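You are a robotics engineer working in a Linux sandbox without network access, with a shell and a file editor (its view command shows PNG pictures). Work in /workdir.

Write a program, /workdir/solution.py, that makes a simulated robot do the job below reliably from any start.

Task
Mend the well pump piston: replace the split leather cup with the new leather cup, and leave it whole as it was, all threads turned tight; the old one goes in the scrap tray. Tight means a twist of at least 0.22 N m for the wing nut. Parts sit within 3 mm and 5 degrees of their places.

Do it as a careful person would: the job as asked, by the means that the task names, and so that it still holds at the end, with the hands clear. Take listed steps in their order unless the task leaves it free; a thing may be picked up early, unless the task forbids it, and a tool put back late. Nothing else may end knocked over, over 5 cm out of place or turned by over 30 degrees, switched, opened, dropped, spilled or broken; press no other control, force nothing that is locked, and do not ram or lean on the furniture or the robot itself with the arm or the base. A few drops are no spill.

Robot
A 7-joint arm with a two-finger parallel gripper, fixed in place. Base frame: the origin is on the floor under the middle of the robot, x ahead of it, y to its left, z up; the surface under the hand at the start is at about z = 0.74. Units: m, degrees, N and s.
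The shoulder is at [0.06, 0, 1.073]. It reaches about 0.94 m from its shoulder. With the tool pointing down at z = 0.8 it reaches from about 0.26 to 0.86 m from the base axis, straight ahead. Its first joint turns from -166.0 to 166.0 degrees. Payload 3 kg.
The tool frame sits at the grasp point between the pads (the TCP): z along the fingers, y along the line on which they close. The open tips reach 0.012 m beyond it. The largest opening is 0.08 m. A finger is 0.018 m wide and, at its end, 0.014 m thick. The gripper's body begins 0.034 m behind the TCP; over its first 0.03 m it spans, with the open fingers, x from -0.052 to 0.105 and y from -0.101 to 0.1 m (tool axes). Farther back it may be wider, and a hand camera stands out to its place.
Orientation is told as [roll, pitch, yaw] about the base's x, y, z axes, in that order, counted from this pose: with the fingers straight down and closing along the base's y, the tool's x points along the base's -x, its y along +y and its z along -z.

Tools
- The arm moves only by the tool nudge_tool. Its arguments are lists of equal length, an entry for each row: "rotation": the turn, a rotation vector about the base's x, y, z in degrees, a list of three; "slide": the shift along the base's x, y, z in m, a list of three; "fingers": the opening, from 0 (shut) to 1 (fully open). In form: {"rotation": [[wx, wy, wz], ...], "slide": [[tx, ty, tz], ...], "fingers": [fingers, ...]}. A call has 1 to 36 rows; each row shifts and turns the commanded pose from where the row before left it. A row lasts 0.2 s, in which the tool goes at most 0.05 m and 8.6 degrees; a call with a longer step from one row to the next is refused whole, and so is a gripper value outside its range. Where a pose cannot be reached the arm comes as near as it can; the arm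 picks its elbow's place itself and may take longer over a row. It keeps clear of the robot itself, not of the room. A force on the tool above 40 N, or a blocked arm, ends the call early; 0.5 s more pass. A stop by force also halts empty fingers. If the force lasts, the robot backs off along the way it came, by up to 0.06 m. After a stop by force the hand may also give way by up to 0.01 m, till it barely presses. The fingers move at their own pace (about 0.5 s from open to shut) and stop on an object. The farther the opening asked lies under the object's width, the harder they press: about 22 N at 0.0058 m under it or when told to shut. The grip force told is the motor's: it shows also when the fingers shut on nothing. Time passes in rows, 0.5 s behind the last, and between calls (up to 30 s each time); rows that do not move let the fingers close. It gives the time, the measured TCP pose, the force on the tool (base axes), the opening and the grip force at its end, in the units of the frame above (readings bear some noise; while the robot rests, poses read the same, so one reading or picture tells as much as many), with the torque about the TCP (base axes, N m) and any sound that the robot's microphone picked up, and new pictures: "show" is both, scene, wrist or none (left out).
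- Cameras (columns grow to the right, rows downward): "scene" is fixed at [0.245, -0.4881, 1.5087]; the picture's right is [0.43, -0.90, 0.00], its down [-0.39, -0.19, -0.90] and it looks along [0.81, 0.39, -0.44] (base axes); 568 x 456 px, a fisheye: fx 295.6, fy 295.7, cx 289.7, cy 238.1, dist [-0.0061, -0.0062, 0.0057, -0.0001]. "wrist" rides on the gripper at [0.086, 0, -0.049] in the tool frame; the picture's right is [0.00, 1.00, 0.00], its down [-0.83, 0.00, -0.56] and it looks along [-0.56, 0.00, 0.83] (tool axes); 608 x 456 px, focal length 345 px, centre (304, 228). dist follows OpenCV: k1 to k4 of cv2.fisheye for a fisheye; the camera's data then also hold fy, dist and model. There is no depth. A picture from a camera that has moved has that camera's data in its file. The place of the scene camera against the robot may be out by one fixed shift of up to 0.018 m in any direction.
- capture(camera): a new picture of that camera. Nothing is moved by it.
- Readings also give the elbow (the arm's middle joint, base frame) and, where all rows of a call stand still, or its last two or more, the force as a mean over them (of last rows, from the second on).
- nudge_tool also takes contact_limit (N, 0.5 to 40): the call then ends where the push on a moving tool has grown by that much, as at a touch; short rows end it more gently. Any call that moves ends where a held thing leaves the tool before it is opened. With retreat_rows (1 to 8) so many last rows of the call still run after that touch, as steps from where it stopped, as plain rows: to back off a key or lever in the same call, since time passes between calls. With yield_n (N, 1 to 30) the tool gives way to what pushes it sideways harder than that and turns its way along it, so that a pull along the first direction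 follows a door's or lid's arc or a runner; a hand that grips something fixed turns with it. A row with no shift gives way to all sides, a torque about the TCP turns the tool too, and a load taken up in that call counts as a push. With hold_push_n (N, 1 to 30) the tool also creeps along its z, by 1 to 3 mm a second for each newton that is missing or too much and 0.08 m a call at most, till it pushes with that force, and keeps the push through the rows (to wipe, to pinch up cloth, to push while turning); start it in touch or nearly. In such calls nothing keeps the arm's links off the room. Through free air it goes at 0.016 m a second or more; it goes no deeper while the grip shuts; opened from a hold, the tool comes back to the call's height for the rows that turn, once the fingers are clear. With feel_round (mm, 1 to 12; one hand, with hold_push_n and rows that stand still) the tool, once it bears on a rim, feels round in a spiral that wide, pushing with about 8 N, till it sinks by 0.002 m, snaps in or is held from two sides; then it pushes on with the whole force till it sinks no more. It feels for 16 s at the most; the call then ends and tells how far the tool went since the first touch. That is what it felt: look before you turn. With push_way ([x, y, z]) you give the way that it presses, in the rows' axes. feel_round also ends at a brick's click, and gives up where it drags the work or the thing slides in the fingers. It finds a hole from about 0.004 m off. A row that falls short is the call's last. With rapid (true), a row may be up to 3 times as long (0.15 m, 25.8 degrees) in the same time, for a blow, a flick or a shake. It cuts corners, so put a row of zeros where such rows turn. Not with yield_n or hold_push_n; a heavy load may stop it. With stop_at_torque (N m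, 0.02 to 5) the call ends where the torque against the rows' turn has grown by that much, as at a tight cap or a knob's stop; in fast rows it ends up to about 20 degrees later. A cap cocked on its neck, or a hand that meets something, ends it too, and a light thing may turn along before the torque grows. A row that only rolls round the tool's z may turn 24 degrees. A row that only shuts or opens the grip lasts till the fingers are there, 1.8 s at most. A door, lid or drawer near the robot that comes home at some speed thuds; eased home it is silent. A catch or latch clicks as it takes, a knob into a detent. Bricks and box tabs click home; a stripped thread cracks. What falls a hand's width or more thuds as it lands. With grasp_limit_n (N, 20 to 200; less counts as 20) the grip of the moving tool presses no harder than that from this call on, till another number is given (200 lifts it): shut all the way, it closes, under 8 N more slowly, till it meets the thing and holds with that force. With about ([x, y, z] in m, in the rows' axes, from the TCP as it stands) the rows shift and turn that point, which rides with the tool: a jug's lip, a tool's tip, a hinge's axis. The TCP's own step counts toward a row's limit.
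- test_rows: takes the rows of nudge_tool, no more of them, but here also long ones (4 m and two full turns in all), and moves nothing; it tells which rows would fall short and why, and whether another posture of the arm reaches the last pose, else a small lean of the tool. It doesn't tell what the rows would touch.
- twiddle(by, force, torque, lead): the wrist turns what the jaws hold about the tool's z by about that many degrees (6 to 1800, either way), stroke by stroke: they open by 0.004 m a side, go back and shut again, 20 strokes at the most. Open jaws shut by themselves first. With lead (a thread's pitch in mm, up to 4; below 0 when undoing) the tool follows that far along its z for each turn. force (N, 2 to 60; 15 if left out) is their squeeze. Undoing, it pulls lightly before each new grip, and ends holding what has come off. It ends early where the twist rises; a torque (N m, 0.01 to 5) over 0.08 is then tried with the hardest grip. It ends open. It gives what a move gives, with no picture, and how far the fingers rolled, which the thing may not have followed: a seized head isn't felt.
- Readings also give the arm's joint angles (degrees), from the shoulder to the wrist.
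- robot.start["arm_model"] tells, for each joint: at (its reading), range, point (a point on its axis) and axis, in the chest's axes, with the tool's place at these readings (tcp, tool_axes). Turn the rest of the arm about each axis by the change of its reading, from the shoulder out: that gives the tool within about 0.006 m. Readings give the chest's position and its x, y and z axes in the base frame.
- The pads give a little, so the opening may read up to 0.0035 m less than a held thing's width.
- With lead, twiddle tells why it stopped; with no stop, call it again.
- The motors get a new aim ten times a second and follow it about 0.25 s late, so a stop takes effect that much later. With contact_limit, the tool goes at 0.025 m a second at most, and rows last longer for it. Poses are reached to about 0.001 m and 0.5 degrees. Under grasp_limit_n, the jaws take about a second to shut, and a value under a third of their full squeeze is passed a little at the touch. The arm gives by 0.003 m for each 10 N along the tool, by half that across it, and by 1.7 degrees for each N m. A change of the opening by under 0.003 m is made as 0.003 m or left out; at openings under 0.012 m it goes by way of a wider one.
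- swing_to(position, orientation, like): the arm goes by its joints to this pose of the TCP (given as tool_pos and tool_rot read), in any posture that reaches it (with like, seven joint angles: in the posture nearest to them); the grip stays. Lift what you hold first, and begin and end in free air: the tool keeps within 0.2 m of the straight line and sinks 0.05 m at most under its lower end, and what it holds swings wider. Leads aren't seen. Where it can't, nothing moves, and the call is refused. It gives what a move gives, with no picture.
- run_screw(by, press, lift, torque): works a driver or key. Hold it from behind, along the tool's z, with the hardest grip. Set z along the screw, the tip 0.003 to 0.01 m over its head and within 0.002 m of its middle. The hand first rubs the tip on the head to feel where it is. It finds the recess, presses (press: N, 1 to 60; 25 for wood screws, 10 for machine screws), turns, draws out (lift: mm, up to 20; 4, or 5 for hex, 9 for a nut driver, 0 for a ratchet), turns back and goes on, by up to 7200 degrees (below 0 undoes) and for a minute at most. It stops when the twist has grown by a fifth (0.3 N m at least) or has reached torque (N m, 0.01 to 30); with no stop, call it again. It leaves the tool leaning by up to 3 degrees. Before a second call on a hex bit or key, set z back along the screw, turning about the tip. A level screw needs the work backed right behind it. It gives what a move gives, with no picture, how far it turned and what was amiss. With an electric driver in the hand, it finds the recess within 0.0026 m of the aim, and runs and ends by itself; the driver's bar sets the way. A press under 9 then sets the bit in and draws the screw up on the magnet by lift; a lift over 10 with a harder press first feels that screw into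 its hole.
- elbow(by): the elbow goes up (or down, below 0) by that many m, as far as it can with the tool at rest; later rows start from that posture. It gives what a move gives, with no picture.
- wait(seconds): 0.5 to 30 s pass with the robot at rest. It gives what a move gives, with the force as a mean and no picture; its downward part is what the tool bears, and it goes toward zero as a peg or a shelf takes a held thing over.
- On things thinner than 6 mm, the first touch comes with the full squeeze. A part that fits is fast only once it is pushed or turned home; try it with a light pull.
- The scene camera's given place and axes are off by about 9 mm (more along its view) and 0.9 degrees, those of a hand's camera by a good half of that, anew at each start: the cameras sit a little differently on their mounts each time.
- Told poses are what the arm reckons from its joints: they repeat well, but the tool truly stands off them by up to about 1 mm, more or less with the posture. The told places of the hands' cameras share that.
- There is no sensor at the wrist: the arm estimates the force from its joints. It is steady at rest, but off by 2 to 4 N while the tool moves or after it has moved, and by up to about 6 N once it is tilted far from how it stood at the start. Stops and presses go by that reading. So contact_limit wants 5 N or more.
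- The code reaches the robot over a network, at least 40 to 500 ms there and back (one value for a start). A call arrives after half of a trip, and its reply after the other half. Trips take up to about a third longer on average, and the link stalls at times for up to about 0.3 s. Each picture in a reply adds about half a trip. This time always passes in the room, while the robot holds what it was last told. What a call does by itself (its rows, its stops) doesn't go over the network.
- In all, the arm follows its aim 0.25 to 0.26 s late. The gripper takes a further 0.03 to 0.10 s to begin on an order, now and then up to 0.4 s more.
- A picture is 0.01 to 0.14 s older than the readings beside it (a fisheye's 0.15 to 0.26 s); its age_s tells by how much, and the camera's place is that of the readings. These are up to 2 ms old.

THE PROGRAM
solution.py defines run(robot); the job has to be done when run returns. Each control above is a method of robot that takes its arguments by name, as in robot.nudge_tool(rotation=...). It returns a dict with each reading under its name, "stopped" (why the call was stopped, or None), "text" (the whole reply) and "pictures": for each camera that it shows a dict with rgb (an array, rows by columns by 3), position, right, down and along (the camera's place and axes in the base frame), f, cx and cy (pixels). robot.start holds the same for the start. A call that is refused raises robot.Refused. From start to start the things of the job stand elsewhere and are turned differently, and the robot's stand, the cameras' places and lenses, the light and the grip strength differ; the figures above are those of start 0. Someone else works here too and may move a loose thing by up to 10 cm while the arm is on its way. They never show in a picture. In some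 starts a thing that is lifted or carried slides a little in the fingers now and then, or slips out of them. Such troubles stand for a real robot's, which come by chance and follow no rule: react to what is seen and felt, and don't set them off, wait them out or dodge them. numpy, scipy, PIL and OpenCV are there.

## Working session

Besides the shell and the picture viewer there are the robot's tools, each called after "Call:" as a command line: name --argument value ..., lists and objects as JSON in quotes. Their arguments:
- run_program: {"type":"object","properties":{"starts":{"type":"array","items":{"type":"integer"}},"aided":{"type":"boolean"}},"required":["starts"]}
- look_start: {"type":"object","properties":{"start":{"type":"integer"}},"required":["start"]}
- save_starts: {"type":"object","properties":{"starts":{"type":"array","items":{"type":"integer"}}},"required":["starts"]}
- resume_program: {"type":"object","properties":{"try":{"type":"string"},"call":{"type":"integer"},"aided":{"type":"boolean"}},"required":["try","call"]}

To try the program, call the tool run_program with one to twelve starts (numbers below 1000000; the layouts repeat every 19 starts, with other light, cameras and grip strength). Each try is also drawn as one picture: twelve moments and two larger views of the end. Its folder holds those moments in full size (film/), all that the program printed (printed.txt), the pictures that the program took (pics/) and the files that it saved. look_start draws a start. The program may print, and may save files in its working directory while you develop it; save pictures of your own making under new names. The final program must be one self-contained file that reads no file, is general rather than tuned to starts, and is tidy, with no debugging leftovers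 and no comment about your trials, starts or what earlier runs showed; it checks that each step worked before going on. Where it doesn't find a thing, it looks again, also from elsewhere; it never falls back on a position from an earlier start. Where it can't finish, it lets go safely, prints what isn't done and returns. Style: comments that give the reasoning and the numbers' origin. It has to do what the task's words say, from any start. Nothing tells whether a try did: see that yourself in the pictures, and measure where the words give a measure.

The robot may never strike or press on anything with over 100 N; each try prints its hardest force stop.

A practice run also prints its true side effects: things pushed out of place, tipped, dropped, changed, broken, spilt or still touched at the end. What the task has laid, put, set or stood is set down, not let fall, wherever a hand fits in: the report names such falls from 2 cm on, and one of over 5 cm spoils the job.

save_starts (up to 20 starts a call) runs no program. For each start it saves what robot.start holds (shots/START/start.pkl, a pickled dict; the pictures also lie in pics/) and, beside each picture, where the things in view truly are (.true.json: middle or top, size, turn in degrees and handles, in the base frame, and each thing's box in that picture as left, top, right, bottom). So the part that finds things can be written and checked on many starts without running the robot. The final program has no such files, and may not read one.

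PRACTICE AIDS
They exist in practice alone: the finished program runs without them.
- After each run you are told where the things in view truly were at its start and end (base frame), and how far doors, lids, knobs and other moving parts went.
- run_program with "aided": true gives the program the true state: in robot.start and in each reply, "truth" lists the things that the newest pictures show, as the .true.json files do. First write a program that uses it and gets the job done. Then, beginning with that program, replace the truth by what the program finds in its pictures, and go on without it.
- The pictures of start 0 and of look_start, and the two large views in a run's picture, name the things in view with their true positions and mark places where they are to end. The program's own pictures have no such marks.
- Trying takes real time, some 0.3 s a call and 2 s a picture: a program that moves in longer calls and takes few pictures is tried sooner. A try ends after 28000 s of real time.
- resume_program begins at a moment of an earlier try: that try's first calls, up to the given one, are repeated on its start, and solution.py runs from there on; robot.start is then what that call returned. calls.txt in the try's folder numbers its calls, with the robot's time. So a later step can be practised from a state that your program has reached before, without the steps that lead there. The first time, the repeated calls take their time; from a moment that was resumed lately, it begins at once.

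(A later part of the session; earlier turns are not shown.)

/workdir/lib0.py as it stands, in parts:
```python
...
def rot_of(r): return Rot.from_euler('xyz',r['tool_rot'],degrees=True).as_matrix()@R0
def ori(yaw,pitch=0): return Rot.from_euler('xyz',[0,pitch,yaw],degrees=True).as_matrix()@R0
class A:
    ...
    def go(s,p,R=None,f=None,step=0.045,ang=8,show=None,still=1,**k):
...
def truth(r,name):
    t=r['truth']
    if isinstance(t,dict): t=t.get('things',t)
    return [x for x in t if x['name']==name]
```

View /workdir/a.png

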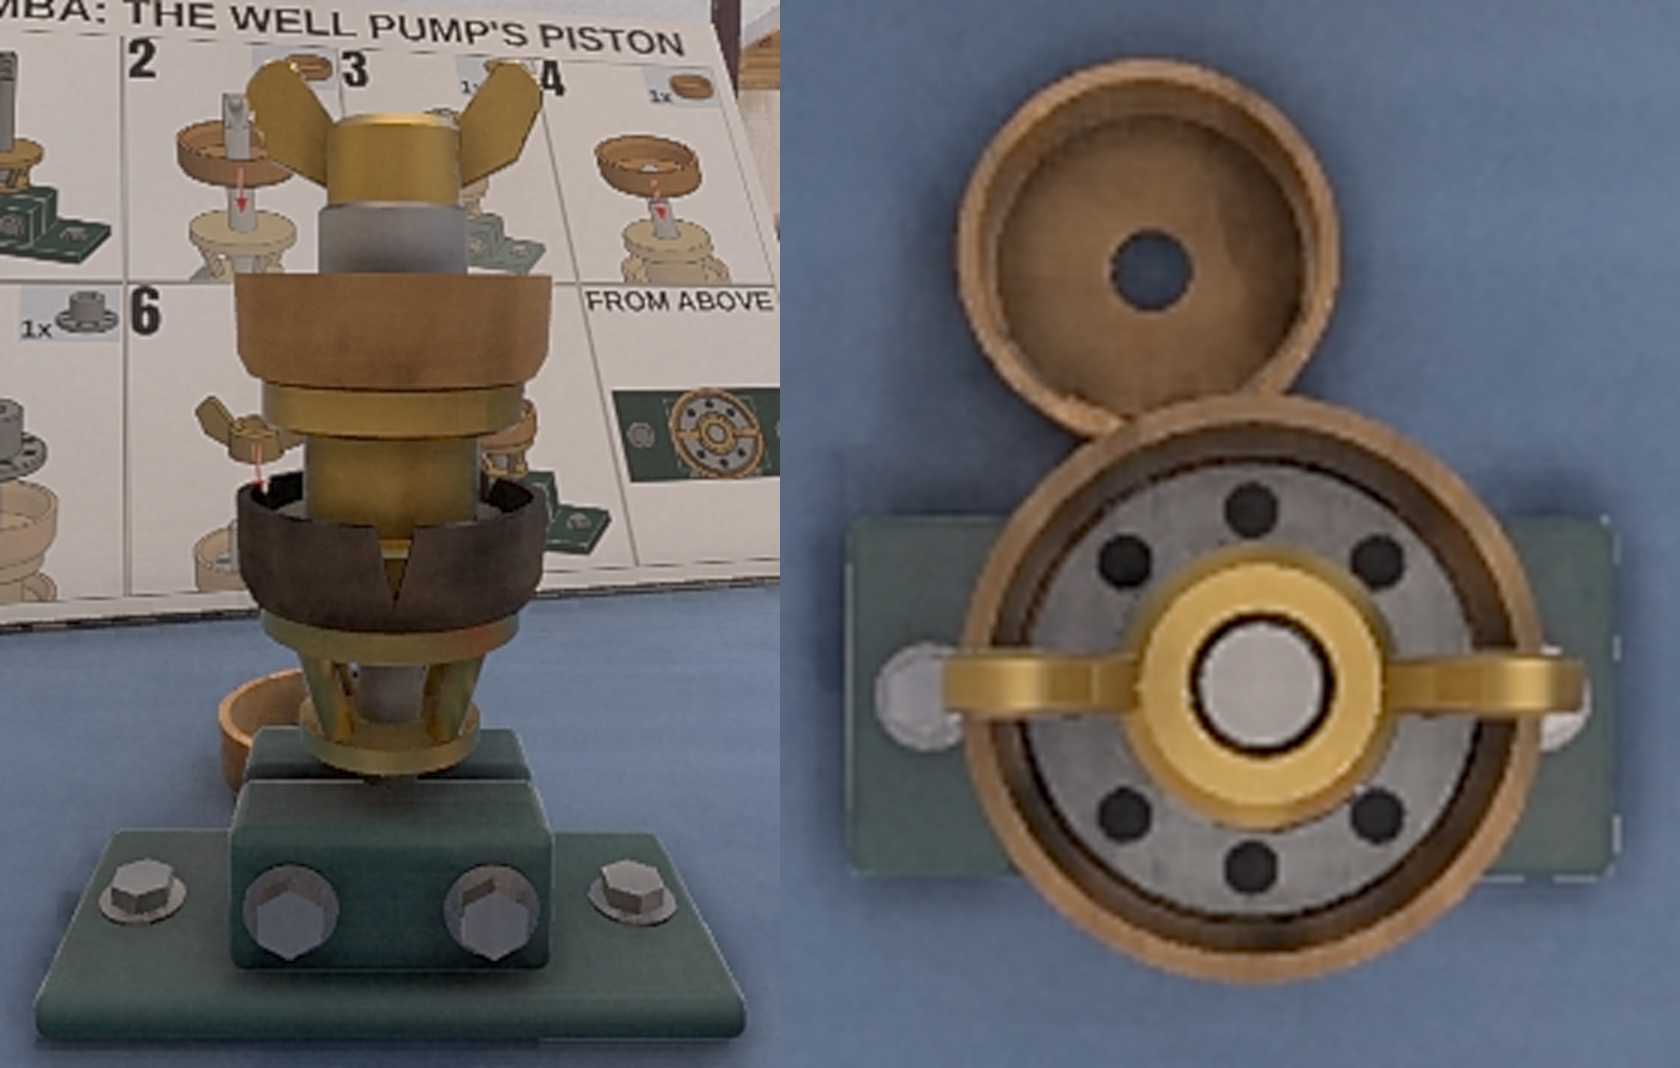

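```bash
cd /workdir; cat > geo.py <<'E'
import pickle,cv2,numpy as np
from lib0 import *
def proj(p,X):
    X=np.atleast_2d(X)-p['position']; c=np.stack([X@p['right'],X@p['down'],X@p['along']],1)
    if 'dist' in p:
        r=np.hypot(c[:,0],c[:,1]); th=np.arctan2(r,c[:,2]); k=p['dist']
        td=th*(1+k[0]*th**2+k[1]*th**4+k[2]*th**6+k[3]*th**8)
        return np.stack([p['cx']+p['f']*td*c[:,0]/r,p['cy']+p['fy']*td*c[:,1]/r],1)
    return np.stack([p['cx']+p['f']*c[:,0]/c[:,2],p['cy']+p['f']*c[:,1]/c[:,2]],1)
E
python3 - <<'E'
from geo import *
o=[]
for n in ('h0','h3','h1','h2'):
    r=pickle.load(open(f'runs/003_start11/{n}.pkl','rb')); p=r['pictures']['scene']
    R=rot_of(r); t=np.array(r['tool_pos'])
    S=2.5
    im=cv2.resize((255*(p['rgb'][:,:,::-1]/255.)**0.7).astype(np.uint8),None,fx=S,fy=S,interpolation=cv2.INTER_CUBIC)
    for x in np.arange(-0.1,0.121,0.02):
        for z in np.arange(-0.2,0.021,0.02):
            q=[x,0,z] if n in('h0','h3') else [0,x,z]
            u=proj(p,t+R@q)[0]*S
            cv2.circle(im,(int(u[0]),int(u[1])),2,(0,0,255) if abs(x)<1e-6 or abs(z)<1e-6 else (0,255,0),-1)
    u=(proj(p,t)[0]*S).astype(int)
    o.append(im[u[1]-560:u[1]+80,u[0]-340:u[0]+340])
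cv2.imwrite('a.png',np.vstack([np.hstack(o[:2]),np.hstack(o[2:])]))
E
```

```text
(no output)
```

View /workdir/a.png

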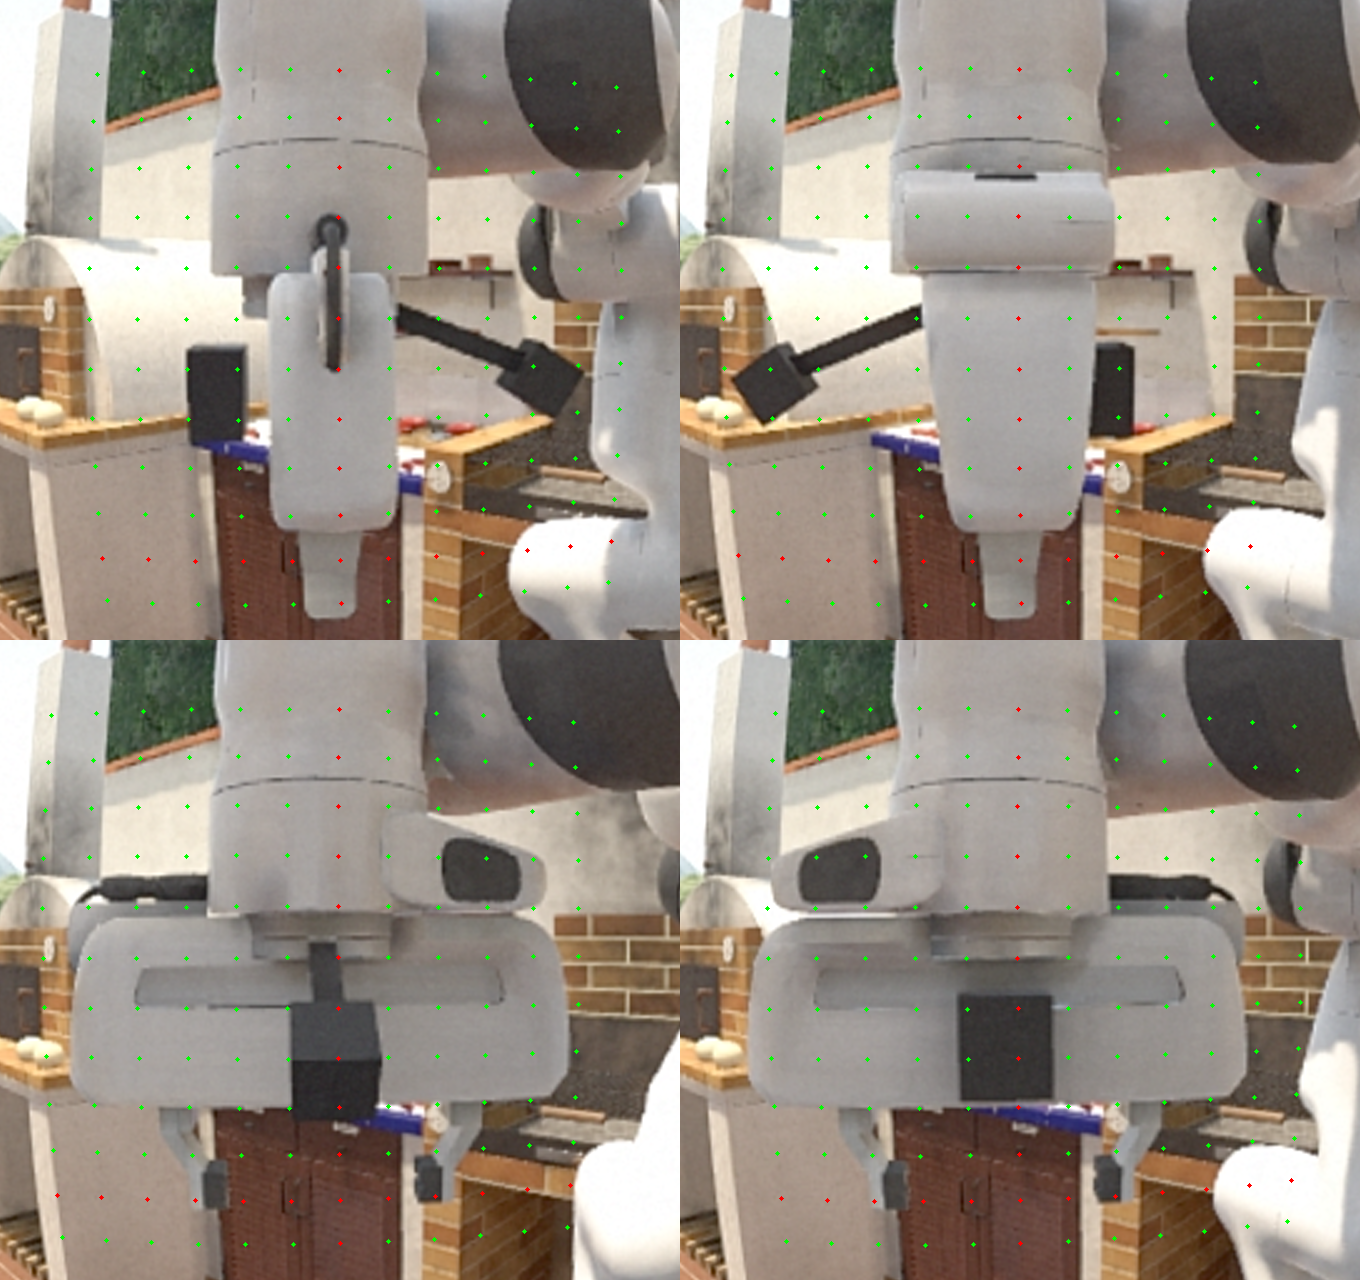

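```bash
cd /workdir; cat > ex3.py <<'E'
def run(robot):
    a=A(robot)
    X,Y=0.645,0.03
    a.go([X,Y,1.0],ori(-90))
    z=0.895
    a.go([X,Y,z],step=0.02,show='wrist')
    def tr():
        for t in truth(a.last,'wing nut'): print('   NUT',t)
    tr()
    for k in range(10):
        a.go([X,Y,z],f=0.0,still=2)
        if k==0:
            for j in range(1,7):
                a.go([X,Y,z],ori(-90+3*j),still=2)
        a.go([X,Y,z+0.0004],ori(0),ang=15,still=0)
        z+=0.000875
        a.go([X,Y,z],ori(90),ang=15,still=2)
        print(a.last['text'].split('\n')[-1])
        a.go([X,Y,z],f=1.0,show='wrist'); tr()
        a.go([X,Y,z],ori(0),ang=23,still=0)
        a.go([X,Y,z],ori(-90),ang=23)
E
cat lib0.py ex3.py > solution.py
```

```text
(no output)
```

Call:
run_program --starts '[14]' --aided true

```text
start 14: the program ran to its end; ended at 122 s after 68 calls; force stops 0; side effects: none; picture: runs/004_start14/film.png
truly, at the start (base frame, m): leather cup middle [0.712, 0.043, 0.749], turned -130.0 degrees; brass spacer middle [0.645, 0.03, 0.832], turned -90.0 degrees; leather cup middle [0.645, 0.03, 0.859], turned -90.0 degrees; piston follower middle [0.645, 0.03, 0.867], turned -90.0 degrees; wing nut middle [0.645, 0.03, 0.893], turned -90.0 degrees; split leather cup middle [0.645, 0.03, 0.819], turned -90.0 degrees; scrap tray top [0.597, -0.159, 0.744], turned -110.0 degrees
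truly, at the end (base frame, m): leather cup middle [0.712, 0.043, 0.749], turned -130.0 degrees; brass spacer middle [0.645, 0.03, 0.832], turned -90.0 degrees; leather cup middle [0.645, 0.03, 0.859], turned -90.0 degrees; piston follower middle [0.645, 0.03, 0.867], turned -90.0 degrees; wing nut middle [0.645, 0.03, 0.901], turned -91.0 degrees; split leather cup middle [0.645, 0.03, 0.819], turned -90.0 degrees; scrap tray top [0.597, -0.159, 0.744], turned -110.0 degrees; scrap tray middle [0.597, -0.159, 0.752], turned -110.0 degrees; leaflet middle [0.937, 0.042, 0.873], turned -78.0 degrees
-0.24, -0.21, -0.15] gap 0.0232 31.0 J [1.5, 19.1, 1.5, 119.3, -0.7, 41.8, 3.2] stop None
go [0.645  0.03   0.9029] t 106.3 pos [0.6447, 0.0301, 0.9059] rot [0.1, 0.2, 90.0] F [-5.2, 0.9, 1.4] M [-0.09, -0.17, 0.14] gap 0.0232 31.1 J [-11.2, 19.7, 14.5, 119.2, -7.5, 42.1, -81.9] stop None
chest axes: [[1.0, 0.0, 0.0002], [0.0, 1.0, 0.0], [-0.0002, 0.0, 1.0]]
go [0.645  0.03   0.9029] t 107.8 pos [0.6456, 0.0305, 0.9063] rot [0.0, 0.2, 90.0] F [-0.2, 0.7, -0.2] M [-0.25, -0.2, -0.02] gap 0.0798 0.0 J [-11.1, 19.7, 14.5, 119.0, -7.5, 42.1, -81.9] stop None
   NUT {'name': 'wing nut', 'centre': [0.645, 0.03, 0.9], 'size': [0.053, 0.024, 0.026], 'yaw': 89.0, 'tilt': 0, 'foot_top_z': [0.888, 0.913]}
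go [0.645  0.03   0.9029] t 109.3 pos [0.6457, 0.0302, 0.9066] rot [0.2, -0.1, -0.2] F [-2.1, 0.2, 0.1] M [0.0, -0.33, -0.01] gap 0.0798 0.1 J [1.6, 19.0, 1.4, 119.2, -0.4, 41.6, 3.4] stop None
go [0.645  0.03   0.9029] t 111.0 pos [0.6456, 0.0296, 0.9061] rot [0.2, -0.1, -90.3] F [-0.1, 1.9, -0.6] M [-0.24, -0.23, 0.04] gap 0.0798 0.1 J [14.5, 19.4, -11.9, 119.3, 5.7, 41.6, 89.3] stop None
go [0.645  0.03   0.9029] t 112.8 pos [0.6449, 0.0298, 0.9062] rot [0.0, -0.1, -90.1] F [-3.7, 0.9, 0.4] M [-0.21, -0.34, -0.05] gap 0.0232 31.4 J [14.5, 19.3, -11.8, 119.3, 5.7, 41.8, 89.2] stop None
go [0.645  0.03   0.9033] t 114.6 pos [0.6451, 0.0301, 0.9067] rot [0.1, 0.1, -0.2] F [-3.0, -0.4, 0.8] M [-0.26, -0.03, -0.22] gap 0.0232 30.6 J [1.6, 19.0, 1.3, 119.2, -0.5, 41.9, 3.4] stop None
go [0.645  0.03   0.9037] t 116.9 pos [0.6448, 0.0302, 0.9071] rot [0.2, 0.0, 89.9] F [-5.3, 0.7, 0.1] M [-0.16, -0.09, 0.05] gap 0.0232 31.1 J [-11.1, 19.6, 14.4, 119.1, -7.0, 42.4, -82.2] stop None
chest axes: [[1.0, 0.0, 0.0002], [0.0, 1.0, 0.0], [-0.0002, 0.0, 1.0]]
go [0.645  0.03   0.9037] t 118.8 pos [0.6449, 0.0302, 0.9072] rot [0.2, 0.0, 89.9] F [0.1, 0.2, -1.1] M [-0.13, -0.06, 0.05] gap 0.08 0.0 J [-11.1, 19.5, 14.4, 119.1, -7.0, 42.3, -82.2] stop None
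   NUT {'name': 'wing nut', 'centre': [0.645, 0.03, 0.901], 'size': [0.053, 0.024, 0.026], 'yaw': -91.0, 'tilt': 0, 'foot_top_z': [0.889, 0.914]}
go [0.645  0.03   0.9037] t 120.4 pos [0.6459, 0.0299, 0.9076] rot [-0.1, 0.2, -0.7] F [-1.2, 1.2, -0.8] M [-0.19, -0.37, 0.05] gap 0.08 0.0 J [1.9, 19.0, 1.1, 119.0, -0.7, 42.2, 4.1] stop None
go [0.645  0.03   0.9037] t 122.1 pos [0.6455, 0.03, 0.9074] rot [-0.1, 0.2, -90.2] F [-0.6, -0.9, -0.6] M [0.06, -0.2, -0.05] gap 0.08 0.2 J [14.3, 19.3, -11.7, 119.1, 6.0, 42.1, 89.0] stop None
```

```bash
cd /workdir; grep -v chest runs/004_start14/printed.txt | sed -e 's/J \[.*\] stop//' -e "s/'name.*centre//" -e "s/'size.*yaw//" | cut -c1-200 | head -45; grep NUT runs/004_start14/printed.txt | cut -c30-; ls runs/004_start14/pics | head -30
```

```text
go [0.645 0.03  1.   ] t 3.2 pos [0.6454, 0.0297, 1.0004] rot [-0.1, 0.2, -89.9] F [-0.8, 1.1, -0.5] M [-0.03, -0.14, -0.01] gap 0.08 0.1  None
go [0.645 0.03  0.895] t 5.3 pos [0.6458, 0.0301, 0.8956] rot [-0.1, 0.1, -89.8] F [-1.8, -0.2, -1.3] M [-0.09, -0.22, 0.07] gap 0.08 0.1  None
   NUT {': [0.645, 0.03, 0.893], ': -90.0, 'tilt': 0, 'foot_top_z': [0.88, 0.905]}
go [0.645 0.03  0.895] t 7.1 pos [0.6449, 0.0298, 0.8957] rot [-0.2, 0.1, -89.8] F [-3.7, 0.8, -1.2] M [-0.24, -0.17, -0.02] gap 0.0232 31.7  None
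go [0.645 0.03  0.895] t 8.4 pos [0.6449, 0.0298, 0.8957] rot [-0.3, 0.1, -87.0] F [-8.2, 1.0, 1.3] M [0.02, -0.49, 0.04] gap 0.0232 31.7  None
go [0.645 0.03  0.895] t 9.6 pos [0.6449, 0.0298, 0.8957] rot [-0.3, 0.1, -84.3] F [-7.3, 1.1, -1.2] M [0.01, -0.5, -0.13] gap 0.0232 31.0  None
go [0.645 0.03  0.895] t 11.0 pos [0.6449, 0.0298, 0.8958] rot [-0.3, 0.2, -81.1] F [-7.3, 1.8, 0.5] M [-0.05, -0.32, -0.01] gap 0.0232 30.9  None
go [0.645 0.03  0.895] t 12.3 pos [0.6449, 0.0298, 0.8958] rot [-0.2, 0.0, -78.2] F [-6.0, 1.7, 2.1] M [-0.13, -0.05, -0.06] gap 0.0232 32.0  None
go [0.645 0.03  0.895] t 13.6 pos [0.6449, 0.0298, 0.8958] rot [-0.2, 0.0, -75.2] F [-5.4, 1.1, 0.7] M [-0.07, -0.36, 0.09] gap 0.0232 30.9  None
go [0.645 0.03  0.895] t 14.9 pos [0.6449, 0.0298, 0.8958] rot [-0.2, 0.0, -72.2] F [-7.3, 1.9, 2.3] M [-0.24, -0.28, -0.02] gap 0.0232 30.8  None
go [0.645  0.03   0.8954] t 16.6 pos [0.6448, 0.0297, 0.8961] rot [0.0, 0.3, -0.2] F [-7.3, 3.2, 1.1] M [-0.22, -0.26, -0.06] gap 0.0232 30.9  None
go [0.645  0.03   0.8959] t 18.9 pos [0.6447, 0.03, 0.8964] rot [0.1, 0.2, 90.0] F [-7.5, -0.1, 2.5] M [0.06, -0.31, 0.03] gap 0.0232 30.8  None
go [0.645  0.03   0.8959] t 20.9 pos [0.6448, 0.0301, 0.8965] rot [0.1, 0.2, 89.9] F [-1.3, 0.5, 0.7] M [0.04, -0.16, 0.04] gap 0.08 0.1  None
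   NUT {': [0.645, 0.03, 0.893], ': 89.0, 'tilt': 0, 'foot_top_z': [0.881, 0.906]}
go [0.645  0.03   0.8959] t 22.5 pos [0.6456, 0.0294, 0.8961] rot [0.2, 0.0, -0.6] F [-0.3, 0.2, -2.4] M [-0.04, -0.26, -0.09] gap 0.08 0.1  None
go [0.645  0.03   0.8959] t 24.2 pos [0.6453, 0.0299, 0.8961] rot [0.0, 0.0, -90.2] F [-1.6, 0.8, 1.1] M [-0.05, -0.26, -0.05] gap 0.08 0.1  None
go [0.645  0.03   0.8959] t 25.9 pos [0.6448, 0.0299, 0.8963] rot [-0.1, 0.0, -90.1] F [-4.1, 1.2, -0.1] M [-0.08, -0.19, -0.21] gap 0.0232 30.9  None
go [0.645  0.03   0.8963] t 27.8 pos [0.6449, 0.03, 0.8967] rot [-0.1, 0.3, -0.2] F [-6.5, 1.2, 0.5] M [-0.1, -0.28, -0.21] gap 0.0232 31.5  None
go [0.645  0.03   0.8968] t 30.1 pos [0.6448, 0.03, 0.8973] rot [0.1, 0.2, 89.9] F [-6.1, 1.7, -1.4] M [-0.1, -0.24, -0.1] gap 0.0232 31.0  None
go [0.645  0.03   0.8968] t 32.0 pos [0.645, 0.03, 0.8975] rot [0.1, 0.2, 89.9] F [-1.8, 0.9, -1.0] M [-0.15, -0.31, -0.08] gap 0.08 0.1  None
   NUT {': [0.645, 0.03, 0.894], ': -91.0, 'tilt': 0, 'foot_top_z': [0.882, 0.907]}
go [0.645  0.03   0.8968] t 33.5 pos [0.6462, 0.0291, 0.8977] rot [0.2, 0.0, -0.5] F [-1.6, 1.8, 0.8] M [-0.28, -0.22, -0.11] gap 0.08 0.1  None
go [0.645  0.03   0.8968] t 35.2 pos [0.6459, 0.0293, 0.8977] rot [0.0, 0.1, -90.2] F [-1.2, 1.2, 0.1] M [0.01, -0.32, 0.19] gap 0.08 0.1  None
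go [0.645  0.03   0.8968] t 36.9 pos [0.6447, 0.0295, 0.8977] rot [-0.2, 0.1, -90.1] F [-5.7, 1.2, 0.3] M [0.06, -0.33, 0.15] gap 0.0232 30.7  None
go [0.645  0.03   0.8971] t 39.1 pos [0.6451, 0.0299, 0.8981] rot [-0.1, -0.1, 0.0] F [0.8, 1.0, -1.5] M [-0.1, -0.05, 0.09] gap 0.0232 31.4  None
go [0.645  0.03   0.8976] t 41.4 pos [0.6449, 0.0305, 0.8983] rot [0.0, -0.1, 90.4] F [-2.0, 2.1, 0.8] M [-0.19, -0.15, -0.02] gap 0.0232 30.8  None
go [0.645  0.03   0.8976] t 42.9 pos [0.6458, 0.0297, 0.8993] rot [-0.1, -0.1, 90.2] F [-1.1, 0.9, 0.2] M [-0.13, -0.16, -0.15] gap 0.08 0.2  None
   NUT {': [0.645, 0.03, 0.895], ': 90.0, 'tilt': 0, 'foot_top_z': [0.882, 0.908]}
go [0.645  0.03   0.8976] t 44.5 pos [0.646, 0.03, 0.8983] rot [0.1, 0.1, -0.5] F [-0.1, 1.4, -0.8] M [-0.14, -0.19, -0.04] gap 0.08 0.0  None
go [0.645  0.03   0.8976] t 46.2 pos [0.6457, 0.0295, 0.8987] rot [0.2, 0.1, -90.2] F [-1.3, 0.0, 0.2] M [0.08, -0.19, -0.21] gap 0.08 0.1  None
go [0.645  0.03   0.8976] t 47.9 pos [0.6449, 0.0296, 0.8989] rot [0.1, 0.1, -90.1] F [-4.9, 0.2, -0.3] M [0.03, -0.36, -0.01] gap 0.0232 30.9  None
go [0.645 0.03  0.898] t 49.8 pos [0.6452, 0.03, 0.8994] rot [0.1, 0.1, -0.1] F [-3.4, -0.4, 0.6] M [-0.23, -0.17, 0.03] gap 0.0232 30.9  None
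go [0.645  0.03   0.8985] t 52.1 pos [0.6449, 0.0301, 0.8996] rot [0.1, 0.2, 90.0] F [-6.6, 0.0, 1.6] M [0.23, -0.39, 0.16] gap 0.0232 30.8  None
go [0.645  0.03   0.8985] t 53.8 pos [0.645, 0.0301, 0.8997] rot [0.1, 0.2, 90.0] F [-0.2, -0.7, 0.4] M [0.22, -0.27, 0.14] gap 0.08 0.1  None
   NUT {': [0.645, 0.03, 0.896], ': -90.0, 'tilt': 0, 'foot_top_z': [0.883, 0.909]}
go [0.645  0.03   0.8985] t 55.3 pos [0.6462, 0.0303, 0.8998] rot [0.3, 0.0, -0.5] F [-1.6, 1.3, -0.3] M [-0.05, -0.34, 0.08] gap 0.08 0.0  None
go [0.645  0.03   0.8985] t 57.0 pos [0.6459, 0.0301, 0.9001] rot [-0.1, 0.1, -90.3] F [-1.1, 1.5, -0.5] M [-0.15, -0.34, 0.19] gap 0.08 0.0  None
go [0.645  0.03   0.8985] t 58.7 pos [0.645, 0.0299, 0.8999] rot [-0.1, 0.1, -90.1] F [-4.7, -0.7, -0.6] M [-0.02, -0.32, 0.17] gap 0.0232 30.8  None
go [0.645  0.03   0.8989] t 60.6 pos [0.645, 0.0299, 0.9004] rot [0.1, 0.4, -0.3] F [-6.1, 3.1, 0.3] M [-0.26, -0.31, 0.01] gap 0.0232 30.8  None
go [0.645  0.03   0.8994] t 62.9 pos [0.6448, 0.03, 0.9009] rot [0.2, 0.1, 89.9] F [-4.8, -0.3, -1.5] M [-0.12, -0.2, -0.13] gap 0.0232 31.3  None
go [0.645  0.03   0.8994] t 64.2 pos [0.6459, 0.0301, 0.9016] rot [0.1, 0.1, 89.9] F [-0.4, 0.6, -2.3] M [-0.11, -0.22, 0.01] gap 0.08 0.0  None
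   NUT {': [0.645, 0.03, 0.897], ': 89.0, 'tilt': 0, 'foot_top_z': [0.884, 0.91]}
go [0.645  0.03   0.8994] t 66.0 pos [0.6458, 0.0297, 0.9014] rot [0.0, 0.2, -0.2] F [-1.5, 2.3, -0.4] M [-0.27, -0.03, -0.1] gap 0.08 0.0  None
go [0.645  0.03   0.8994] t 67.7 pos [0.6454, 0.03, 0.9008] rot [0.1, 0.3, -90.2] F [-1.3, 0.5, -0.2] M [-0.11, -0.17, 0.01] gap 0.08 0.0  None
go [0.645  0.03   0.8994] t 69.4 pos [0.6449, 0.0302, 0.901] rot [0.0, 0.3, -90.0] F [-4.3, 1.5, 0.6] M [-0.04, -0.2, 0.03] gap 0.0232 31.3  None
centre': [0.645, 0.03, 0.893], 'size': [0.053, 0.024, 0.026], 'yaw': -90.0, 'tilt': 0, 'foot_top_z': [0.88, 0.905]}
centre': [0.645, 0.03, 0.893], 'size': [0.053, 0.024, 0.026], 'yaw': 89.0, 'tilt': 0, 'foot_top_z': [0.881, 0.906]}
centre': [0.645, 0.03, 0.894], 'size': [0.053, 0.024, 0.026], 'yaw': -91.0, 'tilt': 0, 'foot_top_z': [0.882, 0.907]}
centre': [0.645, 0.03, 0.895], 'size': [0.053, 0.024, 0.026], 'yaw': 90.0, 'tilt': 0, 'foot_top_z': [0.882, 0.908]}
centre': [0.645, 0.03, 0.896], 'size': [0.053, 0.024, 0.026], 'yaw': -90.0, 'tilt': 0, 'foot_top_z': [0.883, 0.909]}
centre': [0.645, 0.03, 0.897], 'size': [0.053, 0.024, 0.026], 'yaw': 89.0, 'tilt': 0, 'foot_top_z': [0.884, 0.91]}
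centre': [0.645, 0.03, 0.898], 'size': [0.053, 0.024, 0.026], 'yaw': -91.0, 'tilt': 0, 'foot_top_z': [0.885, 0.911]}
centre': [0.645, 0.03, 0.899], 'size': [0.053, 0.024, 0.026], 'yaw': 89.0, 'tilt': 0, 'foot_top_z': [0.886, 0.911]}
centre': [0.645, 0.03, 0.9], 'size': [0.053, 0.024, 0.026], 'yaw': -91.0, 'tilt': 0, 'foot_top_z': [0.887, 0.912]}
centre': [0.645, 0.03, 0.9], 'size': [0.053, 0.024, 0.026], 'yaw': 89.0, 'tilt': 0, 'foot_top_z': [0.888, 0.913]}
centre': [0.645, 0.03, 0.901], 'size': [0.053, 0.024, 0.026], 'yaw': -91.0, 'tilt': 0, 'foot_top_z': [0.889, 0.914]}
000_scene.json
000_scene.png
000_wrist.json
000_wrist.png
002_wrist.json
002_wrist.png
015_wrist.json
015_wrist.png
023_wrist.json
023_wrist.png
031_wrist.json
031_wrist.png
039_wrist.json
039_wrist.png
047_wrist.json
047_wrist.png
055_wrist.json
055_wrist.png
063_wrist.json
063_wrist.png
071_wrist.json
071_wrist.png
079_wrist.json
079_wrist.png
087_wrist.json
087_wrist.png
```

```bash
cd /workdir; cat > ex4.py <<'E'
def run(robot):
    a=A(robot)
    X,Y=0.645,0.03
    a.go([X,Y,1.0],ori(-90))
    def n(tag,sl=(0,0,0),ro=(0,0,0),f=1.0,k=1,**kw):
        a.last=robot.nudge_tool(rotation=[list(ro)]*k,slide=[list(sl)]*k,fingers=[f]*k,**kw)
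        l=a.last; print(tag,l['clock'],l['tool_pos'],l['tool_rot'],l['contact_force'],l['moment'],l['finger_gap'],l['grasp_force'])
    for i in range(4): n('zero')
    for i in range(4): n('close',f=0.3); n('open',f=1.0)
    for i in range(4): n('x+',sl=(0.0003,0,0))
    for i in range(8): n('x-',sl=(-0.0003,0,0))
    for i in range(4): n('x+',sl=(0.0003,0,0))
    for i in range(4): n('z+',sl=(0,0,0.02),k=3); n('z-',sl=(0,0,-0.02),k=3)
    for i in range(4): n('y+',sl=(0,0.04,0),k=3); n('y-',sl=(0,-0.04,0),k=3)
    for i in range(4): n('r+',ro=(0,0,22.5),k=8); n('r-',ro=(0,0,-22.5),k=8)
    for i in range(3): n('z+',sl=(0,0,0.01),k=2,contact_limit=6); n('z-',sl=(0,0,-0.01),k=2,contact_limit=6)
    n('still',k=6); print(a.last['text'])
    a.last=robot.wait(seconds=2); print(a.last['text'],a.last.keys())
    print(robot.test_rows(rotation=[[0,0,-90]],slide=[[0.4,0,0]],fingers=[1]))
    print(robot.test_rows(rotation=[[0,0,0]],slide=[[0.0,0,0.01]],fingers=[1]))
    print([x for x in dir(robot) if not x.startswith('_')])
E
cat lib0.py ex4.py > solution.py
```

```text
(no output)
```

Call:
run_program --starts '[14]'

```text
start 14: the program ran to its end; ended at 85 s after 63 calls; force stops 0; side effects: none; picture: runs/005_start14/film.png
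truly, at the start (base frame, m): leather cup middle [0.712, 0.043, 0.749], turned -130.0 degrees; brass spacer middle [0.645, 0.03, 0.832], turned -90.0 degrees; leather cup middle [0.645, 0.03, 0.859], turned -90.0 degrees; piston follower middle [0.645, 0.03, 0.867], turned -90.0 degrees; wing nut middle [0.645, 0.03, 0.893], turned -90.0 degrees; split leather cup middle [0.645, 0.03, 0.819], turned -90.0 degrees; scrap tray top [0.597, -0.159, 0.744], turned -110.0 degrees
truly, at the end (base frame, m): leather cup middle [0.712, 0.043, 0.749], turned -130.0 degrees; brass spacer middle [0.645, 0.03, 0.832], turned -90.0 degrees; leather cup middle [0.645, 0.03, 0.859], turned -90.0 degrees; piston follower middle [0.645, 0.03, 0.867], turned -90.0 degrees; wing nut middle [0.645, 0.03, 0.893], turned -90.0 degrees; split leather cup middle [0.645, 0.03, 0.819], turned -90.0 degrees; scrap tray top [0.597, -0.159, 0.744], turned -110.0 degrees; scrap tray middle [0.597, -0.159, 0.752], turned -110.0 degrees; leaflet middle [0.937, 0.042, 0.873], turned -78.0 degrees
7] [-1.6, 1.6, -0.2] [-0.08, -0.07, -0.08] 0.0798 0.1
r+ 68.3 [0.646, 0.0299, 1.0005] [0.1, 0.0, 90.4] [-1.1, -0.2, -2.5] [0.04, -0.2, -0.2] 0.0798 0.0
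r- 70.6 [0.646, 0.0299, 1.0007] [0.1, 0.1, -90.5] [-1.5, 0.8, 0.7] [-0.06, -0.02, 0.09] 0.0798 0.1
z+ 72.1 [0.6454, 0.0297, 1.0205] [0.1, 0.1, -90.0] [-1.5, 0.7, -1.8] [-0.11, -0.4, -0.16] 0.0798 0.1
z- 73.6 [0.6461, 0.0297, 1.0005] [0.1, 0.1, -90.0] [-2.2, 1.2, -0.1] [-0.03, -0.31, 0.0] 0.0798 0.1
z+ 75.2 [0.6453, 0.0299, 1.0202] [0.1, 0.1, -90.0] [-1.1, 2.0, -0.9] [-0.18, -0.04, 0.06] 0.0798 0.1
z- 76.7 [0.6459, 0.0295, 1.0002] [0.1, 0.1, -90.0] [-2.0, 0.9, -0.5] [-0.18, -0.53, -0.04] 0.0798 0.0
z+ 78.3 [0.6453, 0.0298, 1.02] [0.1, 0.1, -90.0] [-1.8, 1.1, -0.3] [-0.11, -0.34, 0.03] 0.0798 0.1
z- 79.8 [0.6459, 0.0296, 0.9999] [0.1, 0.1, -90.0] [-1.4, 2.6, -0.4] [-0.12, -0.18, -0.12] 0.0798 0.0
still 81.7 [0.6458, 0.0296, 1.0001] [0.1, 0.1, -90.0] [-1.3, 2.6, -0.5] [-0.12, -0.14, -0.11] 0.0798 0.0
clock: 81.7
tool_pos: [0.6458, 0.0296, 1.0001]
tool_rot: [0.1, 0.1, -90.0]
contact_force: [-1.3, 2.6, -0.5]
mean force: [-1.3, 2.57, -0.48]
moment: [-0.12, -0.14, -0.11]
finger_gap: 0.0798
grasp_force: 0.0
joint angles: [9.0, 10.8, -6.4, 115.6, 1.6, 53.6, 91.8]
elbow: [0.1991, 0.013, 1.3679]
joints allow a turn about the tool's z of: [30.0, -300.0]
chest position: [0.0001, -0.0, 1.0732]
chest axes: [[1.0, 0.0, 0.0], [0.0, 1.0, 0.0], [0.0, 0.0, 1.0]]
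clock: 84.4
tool_pos: [0.6458, 0.0297, 1.0001]
tool_rot: [0.1, 0.1, -90.0]
contact_force: [-1.3, 2.5, -0.5]
mean force: [-1.3, 2.57, -0.48]
moment: [-0.1, -0.17, -0.11]
finger_gap: 0.0798
grasp_force: 0.1
joint angles: [9.0, 10.8, -6.4, 115.6, 1.6, 53.6, 91.8]
elbow: [0.1991, 0.013, 1.3679]
chest position: [0.0001, -0.0, 1.0732]
chest axes: [[1.0, 0.0, 0.0], [0.0, 1.0, 0.0], [0.0, 0.0, 1.0]] dict_keys(['stopped', 'text', 'clock', 'tool_pos', 'tool_rot', 'contact_force', 'mean force', 'moment', 'finger_gap', 'grasp_force', 'joint angles', 'elbow', 'chest position', 'chest axes', 'pictures'])
{'stopped': None, 'text': 'would fall short: row 1 (row 1: joint 7 at its end (1 is at the shoulder); short by 0.205 m and 46.0 degrees; no clear posture reaches the last pose from here)', 'would fall short': 'row 1 (row 1: joint 7 at its end (1 is at the shoulder); short by 0.205 m and 46.0 degrees; no clear posture reaches the last pose from here)', 'pictures': {}}
{'stopped': None, 'text': 'every row is in reach', 'every row is in reach': '', 'pictures': {}}
['Refused', 'start']
```

```bash
cd /workdir; head -64 runs/005_start14/printed.txt
```

```text
go [0.645 0.03  1.   ] t 3.2 pos [0.6458, 0.03, 0.9999] rot [-0.3, 0.1, -90.3] F [-1.0, 0.0, -0.5] M [0.04, -0.16, -0.02] gap 0.08 0.1 J [10.5, 11.0, -7.9, 115.3, 2.0, 54.1, 91.8] stop None
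zero 4.1 [0.6456, 0.0302, 1.0001] [-0.2, 0.1, -90.2] [-1.0, 0.0, -0.5] [0.05, -0.17, -0.01] 0.08 0.1
zero 5.0 [0.6456, 0.0302, 1.0001] [-0.2, 0.1, -90.2] [-0.9, 0.0, -0.5] [0.03, -0.15, -0.01] 0.08 0.0
zero 5.9 [0.6456, 0.0302, 1.0] [-0.2, 0.1, -90.2] [-0.9, 0.0, -0.5] [0.05, -0.18, -0.01] 0.08 0.1
zero 6.8 [0.6456, 0.0302, 1.0] [-0.2, 0.1, -90.2] [-0.9, 0.0, -0.4] [0.05, -0.16, -0.02] 0.08 0.0
close 8.1 [0.6456, 0.0302, 1.0001] [-0.2, 0.1, -90.2] [-1.0, 0.0, -0.5] [0.04, -0.16, 0.0] 0.024 0.1
open 9.3 [0.6456, 0.0302, 1.0] [-0.2, 0.1, -90.2] [-1.0, 0.0, -0.5] [0.04, -0.17, 0.0] 0.08 0.0
close 10.6 [0.6456, 0.0302, 1.0] [-0.2, 0.1, -90.2] [-0.9, -0.1, -0.5] [0.05, -0.16, -0.01] 0.0238 0.0
open 11.9 [0.6456, 0.0302, 1.0] [-0.2, 0.1, -90.2] [-0.9, 0.0, -0.5] [0.03, -0.15, -0.01] 0.0798 0.0
close 13.2 [0.6456, 0.0302, 1.0] [-0.2, 0.1, -90.2] [-1.0, 0.0, -0.5] [0.05, -0.17, -0.01] 0.0236 0.1
open 14.4 [0.6456, 0.0302, 1.0] [-0.2, 0.1, -90.2] [-0.9, 0.1, -0.5] [0.04, -0.17, 0.0] 0.0798 0.2
close 15.7 [0.6456, 0.0302, 1.0] [-0.2, 0.1, -90.2] [-0.9, 0.0, -0.4] [0.03, -0.16, 0.01] 0.0236 0.1
open 17.0 [0.6456, 0.0302, 1.0] [-0.2, 0.1, -90.2] [-1.0, 0.1, -0.5] [0.02, -0.16, 0.0] 0.0798 0.0
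x+ 17.9 [0.6456, 0.0302, 1.0] [-0.2, 0.1, -90.2] [-1.0, 0.0, -0.5] [0.04, -0.17, 0.0] 0.0798 0.1
x+ 18.8 [0.6456, 0.0302, 1.0] [-0.2, 0.1, -90.2] [-0.9, 0.0, -0.5] [0.02, -0.16, 0.0] 0.0798 0.1
x+ 19.7 [0.647, 0.0297, 0.9999] [-0.3, 0.1, -90.2] [-1.2, 1.5, -2.3] [-0.23, -0.21, -0.07] 0.0798 0.0
x+ 20.6 [0.6471, 0.0298, 1.0] [-0.2, 0.1, -90.2] [-1.2, 1.5, -2.3] [-0.23, -0.22, -0.07] 0.0798 0.1
x- 21.6 [0.6471, 0.0298, 0.9999] [-0.2, 0.1, -90.2] [-1.2, 1.5, -2.3] [-0.23, -0.23, -0.07] 0.0798 0.1
x- 22.5 [0.6471, 0.0298, 0.9999] [-0.2, 0.1, -90.2] [-1.2, 1.5, -2.3] [-0.22, -0.23, -0.06] 0.0798 0.0
x- 23.3 [0.6458, 0.0301, 1.0001] [-0.2, 0.1, -90.2] [-1.9, 0.8, -1.8] [-0.14, -0.3, 0.14] 0.0798 0.0
x- 24.2 [0.6458, 0.03, 1.0] [-0.2, 0.1, -90.2] [-1.8, 0.9, -1.8] [-0.15, -0.27, 0.13] 0.0798 0.0
x- 25.1 [0.6458, 0.03, 1.0] [-0.2, 0.1, -90.2] [-1.7, 0.9, -1.8] [-0.14, -0.27, 0.14] 0.0798 0.0
x- 26.0 [0.6458, 0.03, 1.0] [-0.2, 0.1, -90.2] [-1.8, 0.8, -1.8] [-0.14, -0.27, 0.15] 0.0798 0.1
x- 26.9 [0.6449, 0.0294, 0.9999] [-0.2, 0.1, -90.2] [-2.5, 0.4, -2.3] [0.03, -0.21, 0.25] 0.0798 0.1
x- 27.8 [0.6449, 0.0295, 0.9998] [-0.2, 0.1, -90.2] [-2.5, 0.5, -2.3] [0.04, -0.22, 0.24] 0.0798 0.0
x+ 28.6 [0.6449, 0.0295, 0.9998] [-0.2, 0.1, -90.2] [-2.5, 0.5, -2.3] [0.05, -0.2, 0.25] 0.0798 0.1
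x+ 29.5 [0.6449, 0.0295, 0.9998] [-0.2, 0.1, -90.2] [-2.5, 0.4, -2.3] [0.03, -0.22, 0.24] 0.0798 0.1
x+ 30.4 [0.6458, 0.0303, 1.0] [-0.3, 0.1, -90.2] [-2.2, 0.4, -1.7] [-0.05, -0.31, 0.17] 0.0798 0.1
x+ 31.3 [0.6458, 0.0302, 1.0001] [-0.2, 0.1, -90.2] [-2.3, 0.3, -1.6] [-0.06, -0.3, 0.18] 0.0798 0.0
z+ 32.6 [0.6452, 0.0299, 1.06] [-0.3, 0.1, -90.2] [-0.4, 0.7, -1.2] [0.01, -0.23, -0.04] 0.0798 0.1
z- 33.9 [0.6463, 0.03, 1.001] [-0.2, 0.1, -90.2] [-0.9, 0.2, -0.1] [-0.16, -0.35, -0.03] 0.0798 0.0
z+ 35.2 [0.6454, 0.0301, 1.0599] [-0.3, 0.1, -90.2] [-0.7, 1.2, 0.4] [0.07, -0.21, 0.13] 0.0798 0.0
z- 36.5 [0.6461, 0.0298, 1.0009] [-0.2, 0.1, -90.2] [-1.0, 1.5, -0.4] [-0.26, -0.12, 0.0] 0.0798 0.2
z+ 37.8 [0.6454, 0.0302, 1.0597] [-0.3, 0.1, -90.2] [-0.4, 0.6, 0.2] [-0.12, -0.18, -0.13] 0.0798 0.0
z- 39.1 [0.646, 0.0298, 1.0006] [-0.2, 0.1, -90.2] [0.5, 1.0, -0.7] [0.03, 0.05, 0.01] 0.0798 0.1
z+ 40.4 [0.6456, 0.03, 1.0599] [-0.3, 0.1, -90.2] [-1.3, -0.2, -0.1] [0.08, -0.22, -0.07] 0.0798 0.1
z- 41.7 [0.6458, 0.0301, 1.0003] [-0.2, 0.1, -90.2] [0.6, 2.0, 1.2] [-0.12, -0.12, -0.08] 0.0798 0.0
y+ 43.0 [0.646, 0.1502, 1.0001] [-0.3, -0.1, -90.2] [-3.3, -1.0, -1.2] [0.09, -0.63, -0.01] 0.0798 0.1
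y- 44.3 [0.6459, 0.0298, 1.0002] [-0.2, 0.2, -90.1] [-1.5, 1.2, -0.3] [-0.22, -0.25, 0.01] 0.0798 0.0
y+ 45.6 [0.6459, 0.1497, 1.0004] [-0.3, -0.1, -90.3] [-2.0, -0.9, 0.5] [0.03, -0.36, -0.11] 0.0798 0.1
y- 47.1 [0.646, 0.0296, 1.0001] [0.1, 0.0, -90.1] [-2.9, 1.8, 1.1] [-0.17, -0.36, -0.01] 0.0798 0.1
y+ 48.4 [0.646, 0.1499, 1.0004] [0.0, -0.3, -90.1] [0.0, 2.2, -1.2] [-0.07, -0.25, -0.09] 0.0798 0.0
y- 49.7 [0.6454, 0.0302, 1.0005] [0.1, 0.1, -89.9] [0.1, 1.1, 0.6] [-0.19, -0.05, 0.0] 0.0798 0.1
y+ 51.0 [0.6458, 0.1499, 1.0002] [0.1, -0.3, -90.1] [-0.9, 0.5, -0.5] [-0.16, -0.38, -0.11] 0.0798 0.1
y- 52.3 [0.6459, 0.0299, 0.9999] [0.1, 0.1, -89.9] [0.0, 1.0, -1.2] [-0.02, -0.19, 0.02] 0.0798 0.1
r+ 54.6 [0.6461, 0.0296, 1.0004] [0.1, 0.2, 90.3] [-1.4, 0.4, 0.1] [0.15, -0.23, -0.01] 0.0798 0.0
r- 56.8 [0.6461, 0.0297, 1.0008] [0.1, -0.2, -90.2] [-0.5, 1.0, 0.3] [-0.22, -0.23, 0.15] 0.0798 0.0
r+ 59.1 [0.6462, 0.0299, 1.0007] [0.0, 0.2, 90.4] [-2.1, -0.3, -0.1] [0.17, -0.33, -0.03] 0.0798 0.0
r- 61.4 [0.6459, 0.0298, 1.0004] [-0.1, -0.2, -90.2] [-2.1, -1.4, 1.2] [0.19, -0.5, -0.01] 0.0798 0.1
r+ 63.7 [0.6456, 0.0294, 1.0002] [0.2, 0.1, 90.6] [-3.2, 0.3, -0.2] [0.08, -0.51, 0.24] 0.0798 0.1
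r- 66.0 [0.6458, 0.0296, 1.0005] [0.1, 0.0, -90.7] [-1.6, 1.6, -0.2] [-0.08, -0.07, -0.08] 0.0798 0.1
r+ 68.3 [0.646, 0.0299, 1.0005] [0.1, 0.0, 90.4] [-1.1, -0.2, -2.5] [0.04, -0.2, -0.2] 0.0798 0.0
r- 70.6 [0.646, 0.0299, 1.0007] [0.1, 0.1, -90.5] [-1.5, 0.8, 0.7] [-0.06, -0.02, 0.09] 0.0798 0.1
z+ 72.1 [0.6454, 0.0297, 1.0205] [0.1, 0.1, -90.0] [-1.5, 0.7, -1.8] [-0.11, -0.4, -0.16] 0.0798 0.1
z- 73.6 [0.6461, 0.0297, 1.0005] [0.1, 0.1, -90.0] [-2.2, 1.2, -0.1] [-0.03, -0.31, 0.0] 0.0798 0.1
z+ 75.2 [0.6453, 0.0299, 1.0202] [0.1, 0.1, -90.0] [-1.1, 2.0, -0.9] [-0.18, -0.04, 0.06] 0.0798 0.1
z- 76.7 [0.6459, 0.0295, 1.0002] [0.1, 0.1, -90.0] [-2.0, 0.9, -0.5] [-0.18, -0.53, -0.04] 0.0798 0.0
z+ 78.3 [0.6453, 0.0298, 1.02] [0.1, 0.1, -90.0] [-1.8, 1.1, -0.3] [-0.11, -0.34, 0.03] 0.0798 0.1
z- 79.8 [0.6459, 0.0296, 0.9999] [0.1, 0.1, -90.0] [-1.4, 2.6, -0.4] [-0.12, -0.18, -0.12] 0.0798 0.0
still 81.7 [0.6458, 0.0296, 1.0001] [0.1, 0.1, -90.0] [-1.3, 2.6, -0.5] [-0.12, -0.14, -0.11] 0.0798 0.0
clock: 81.7
tool_pos: [0.6458, 0.0296, 1.0001]
tool_rot: [0.1, 0.1, -90.0]
contact_force: [-1.3, 2.6, -0.5]
```

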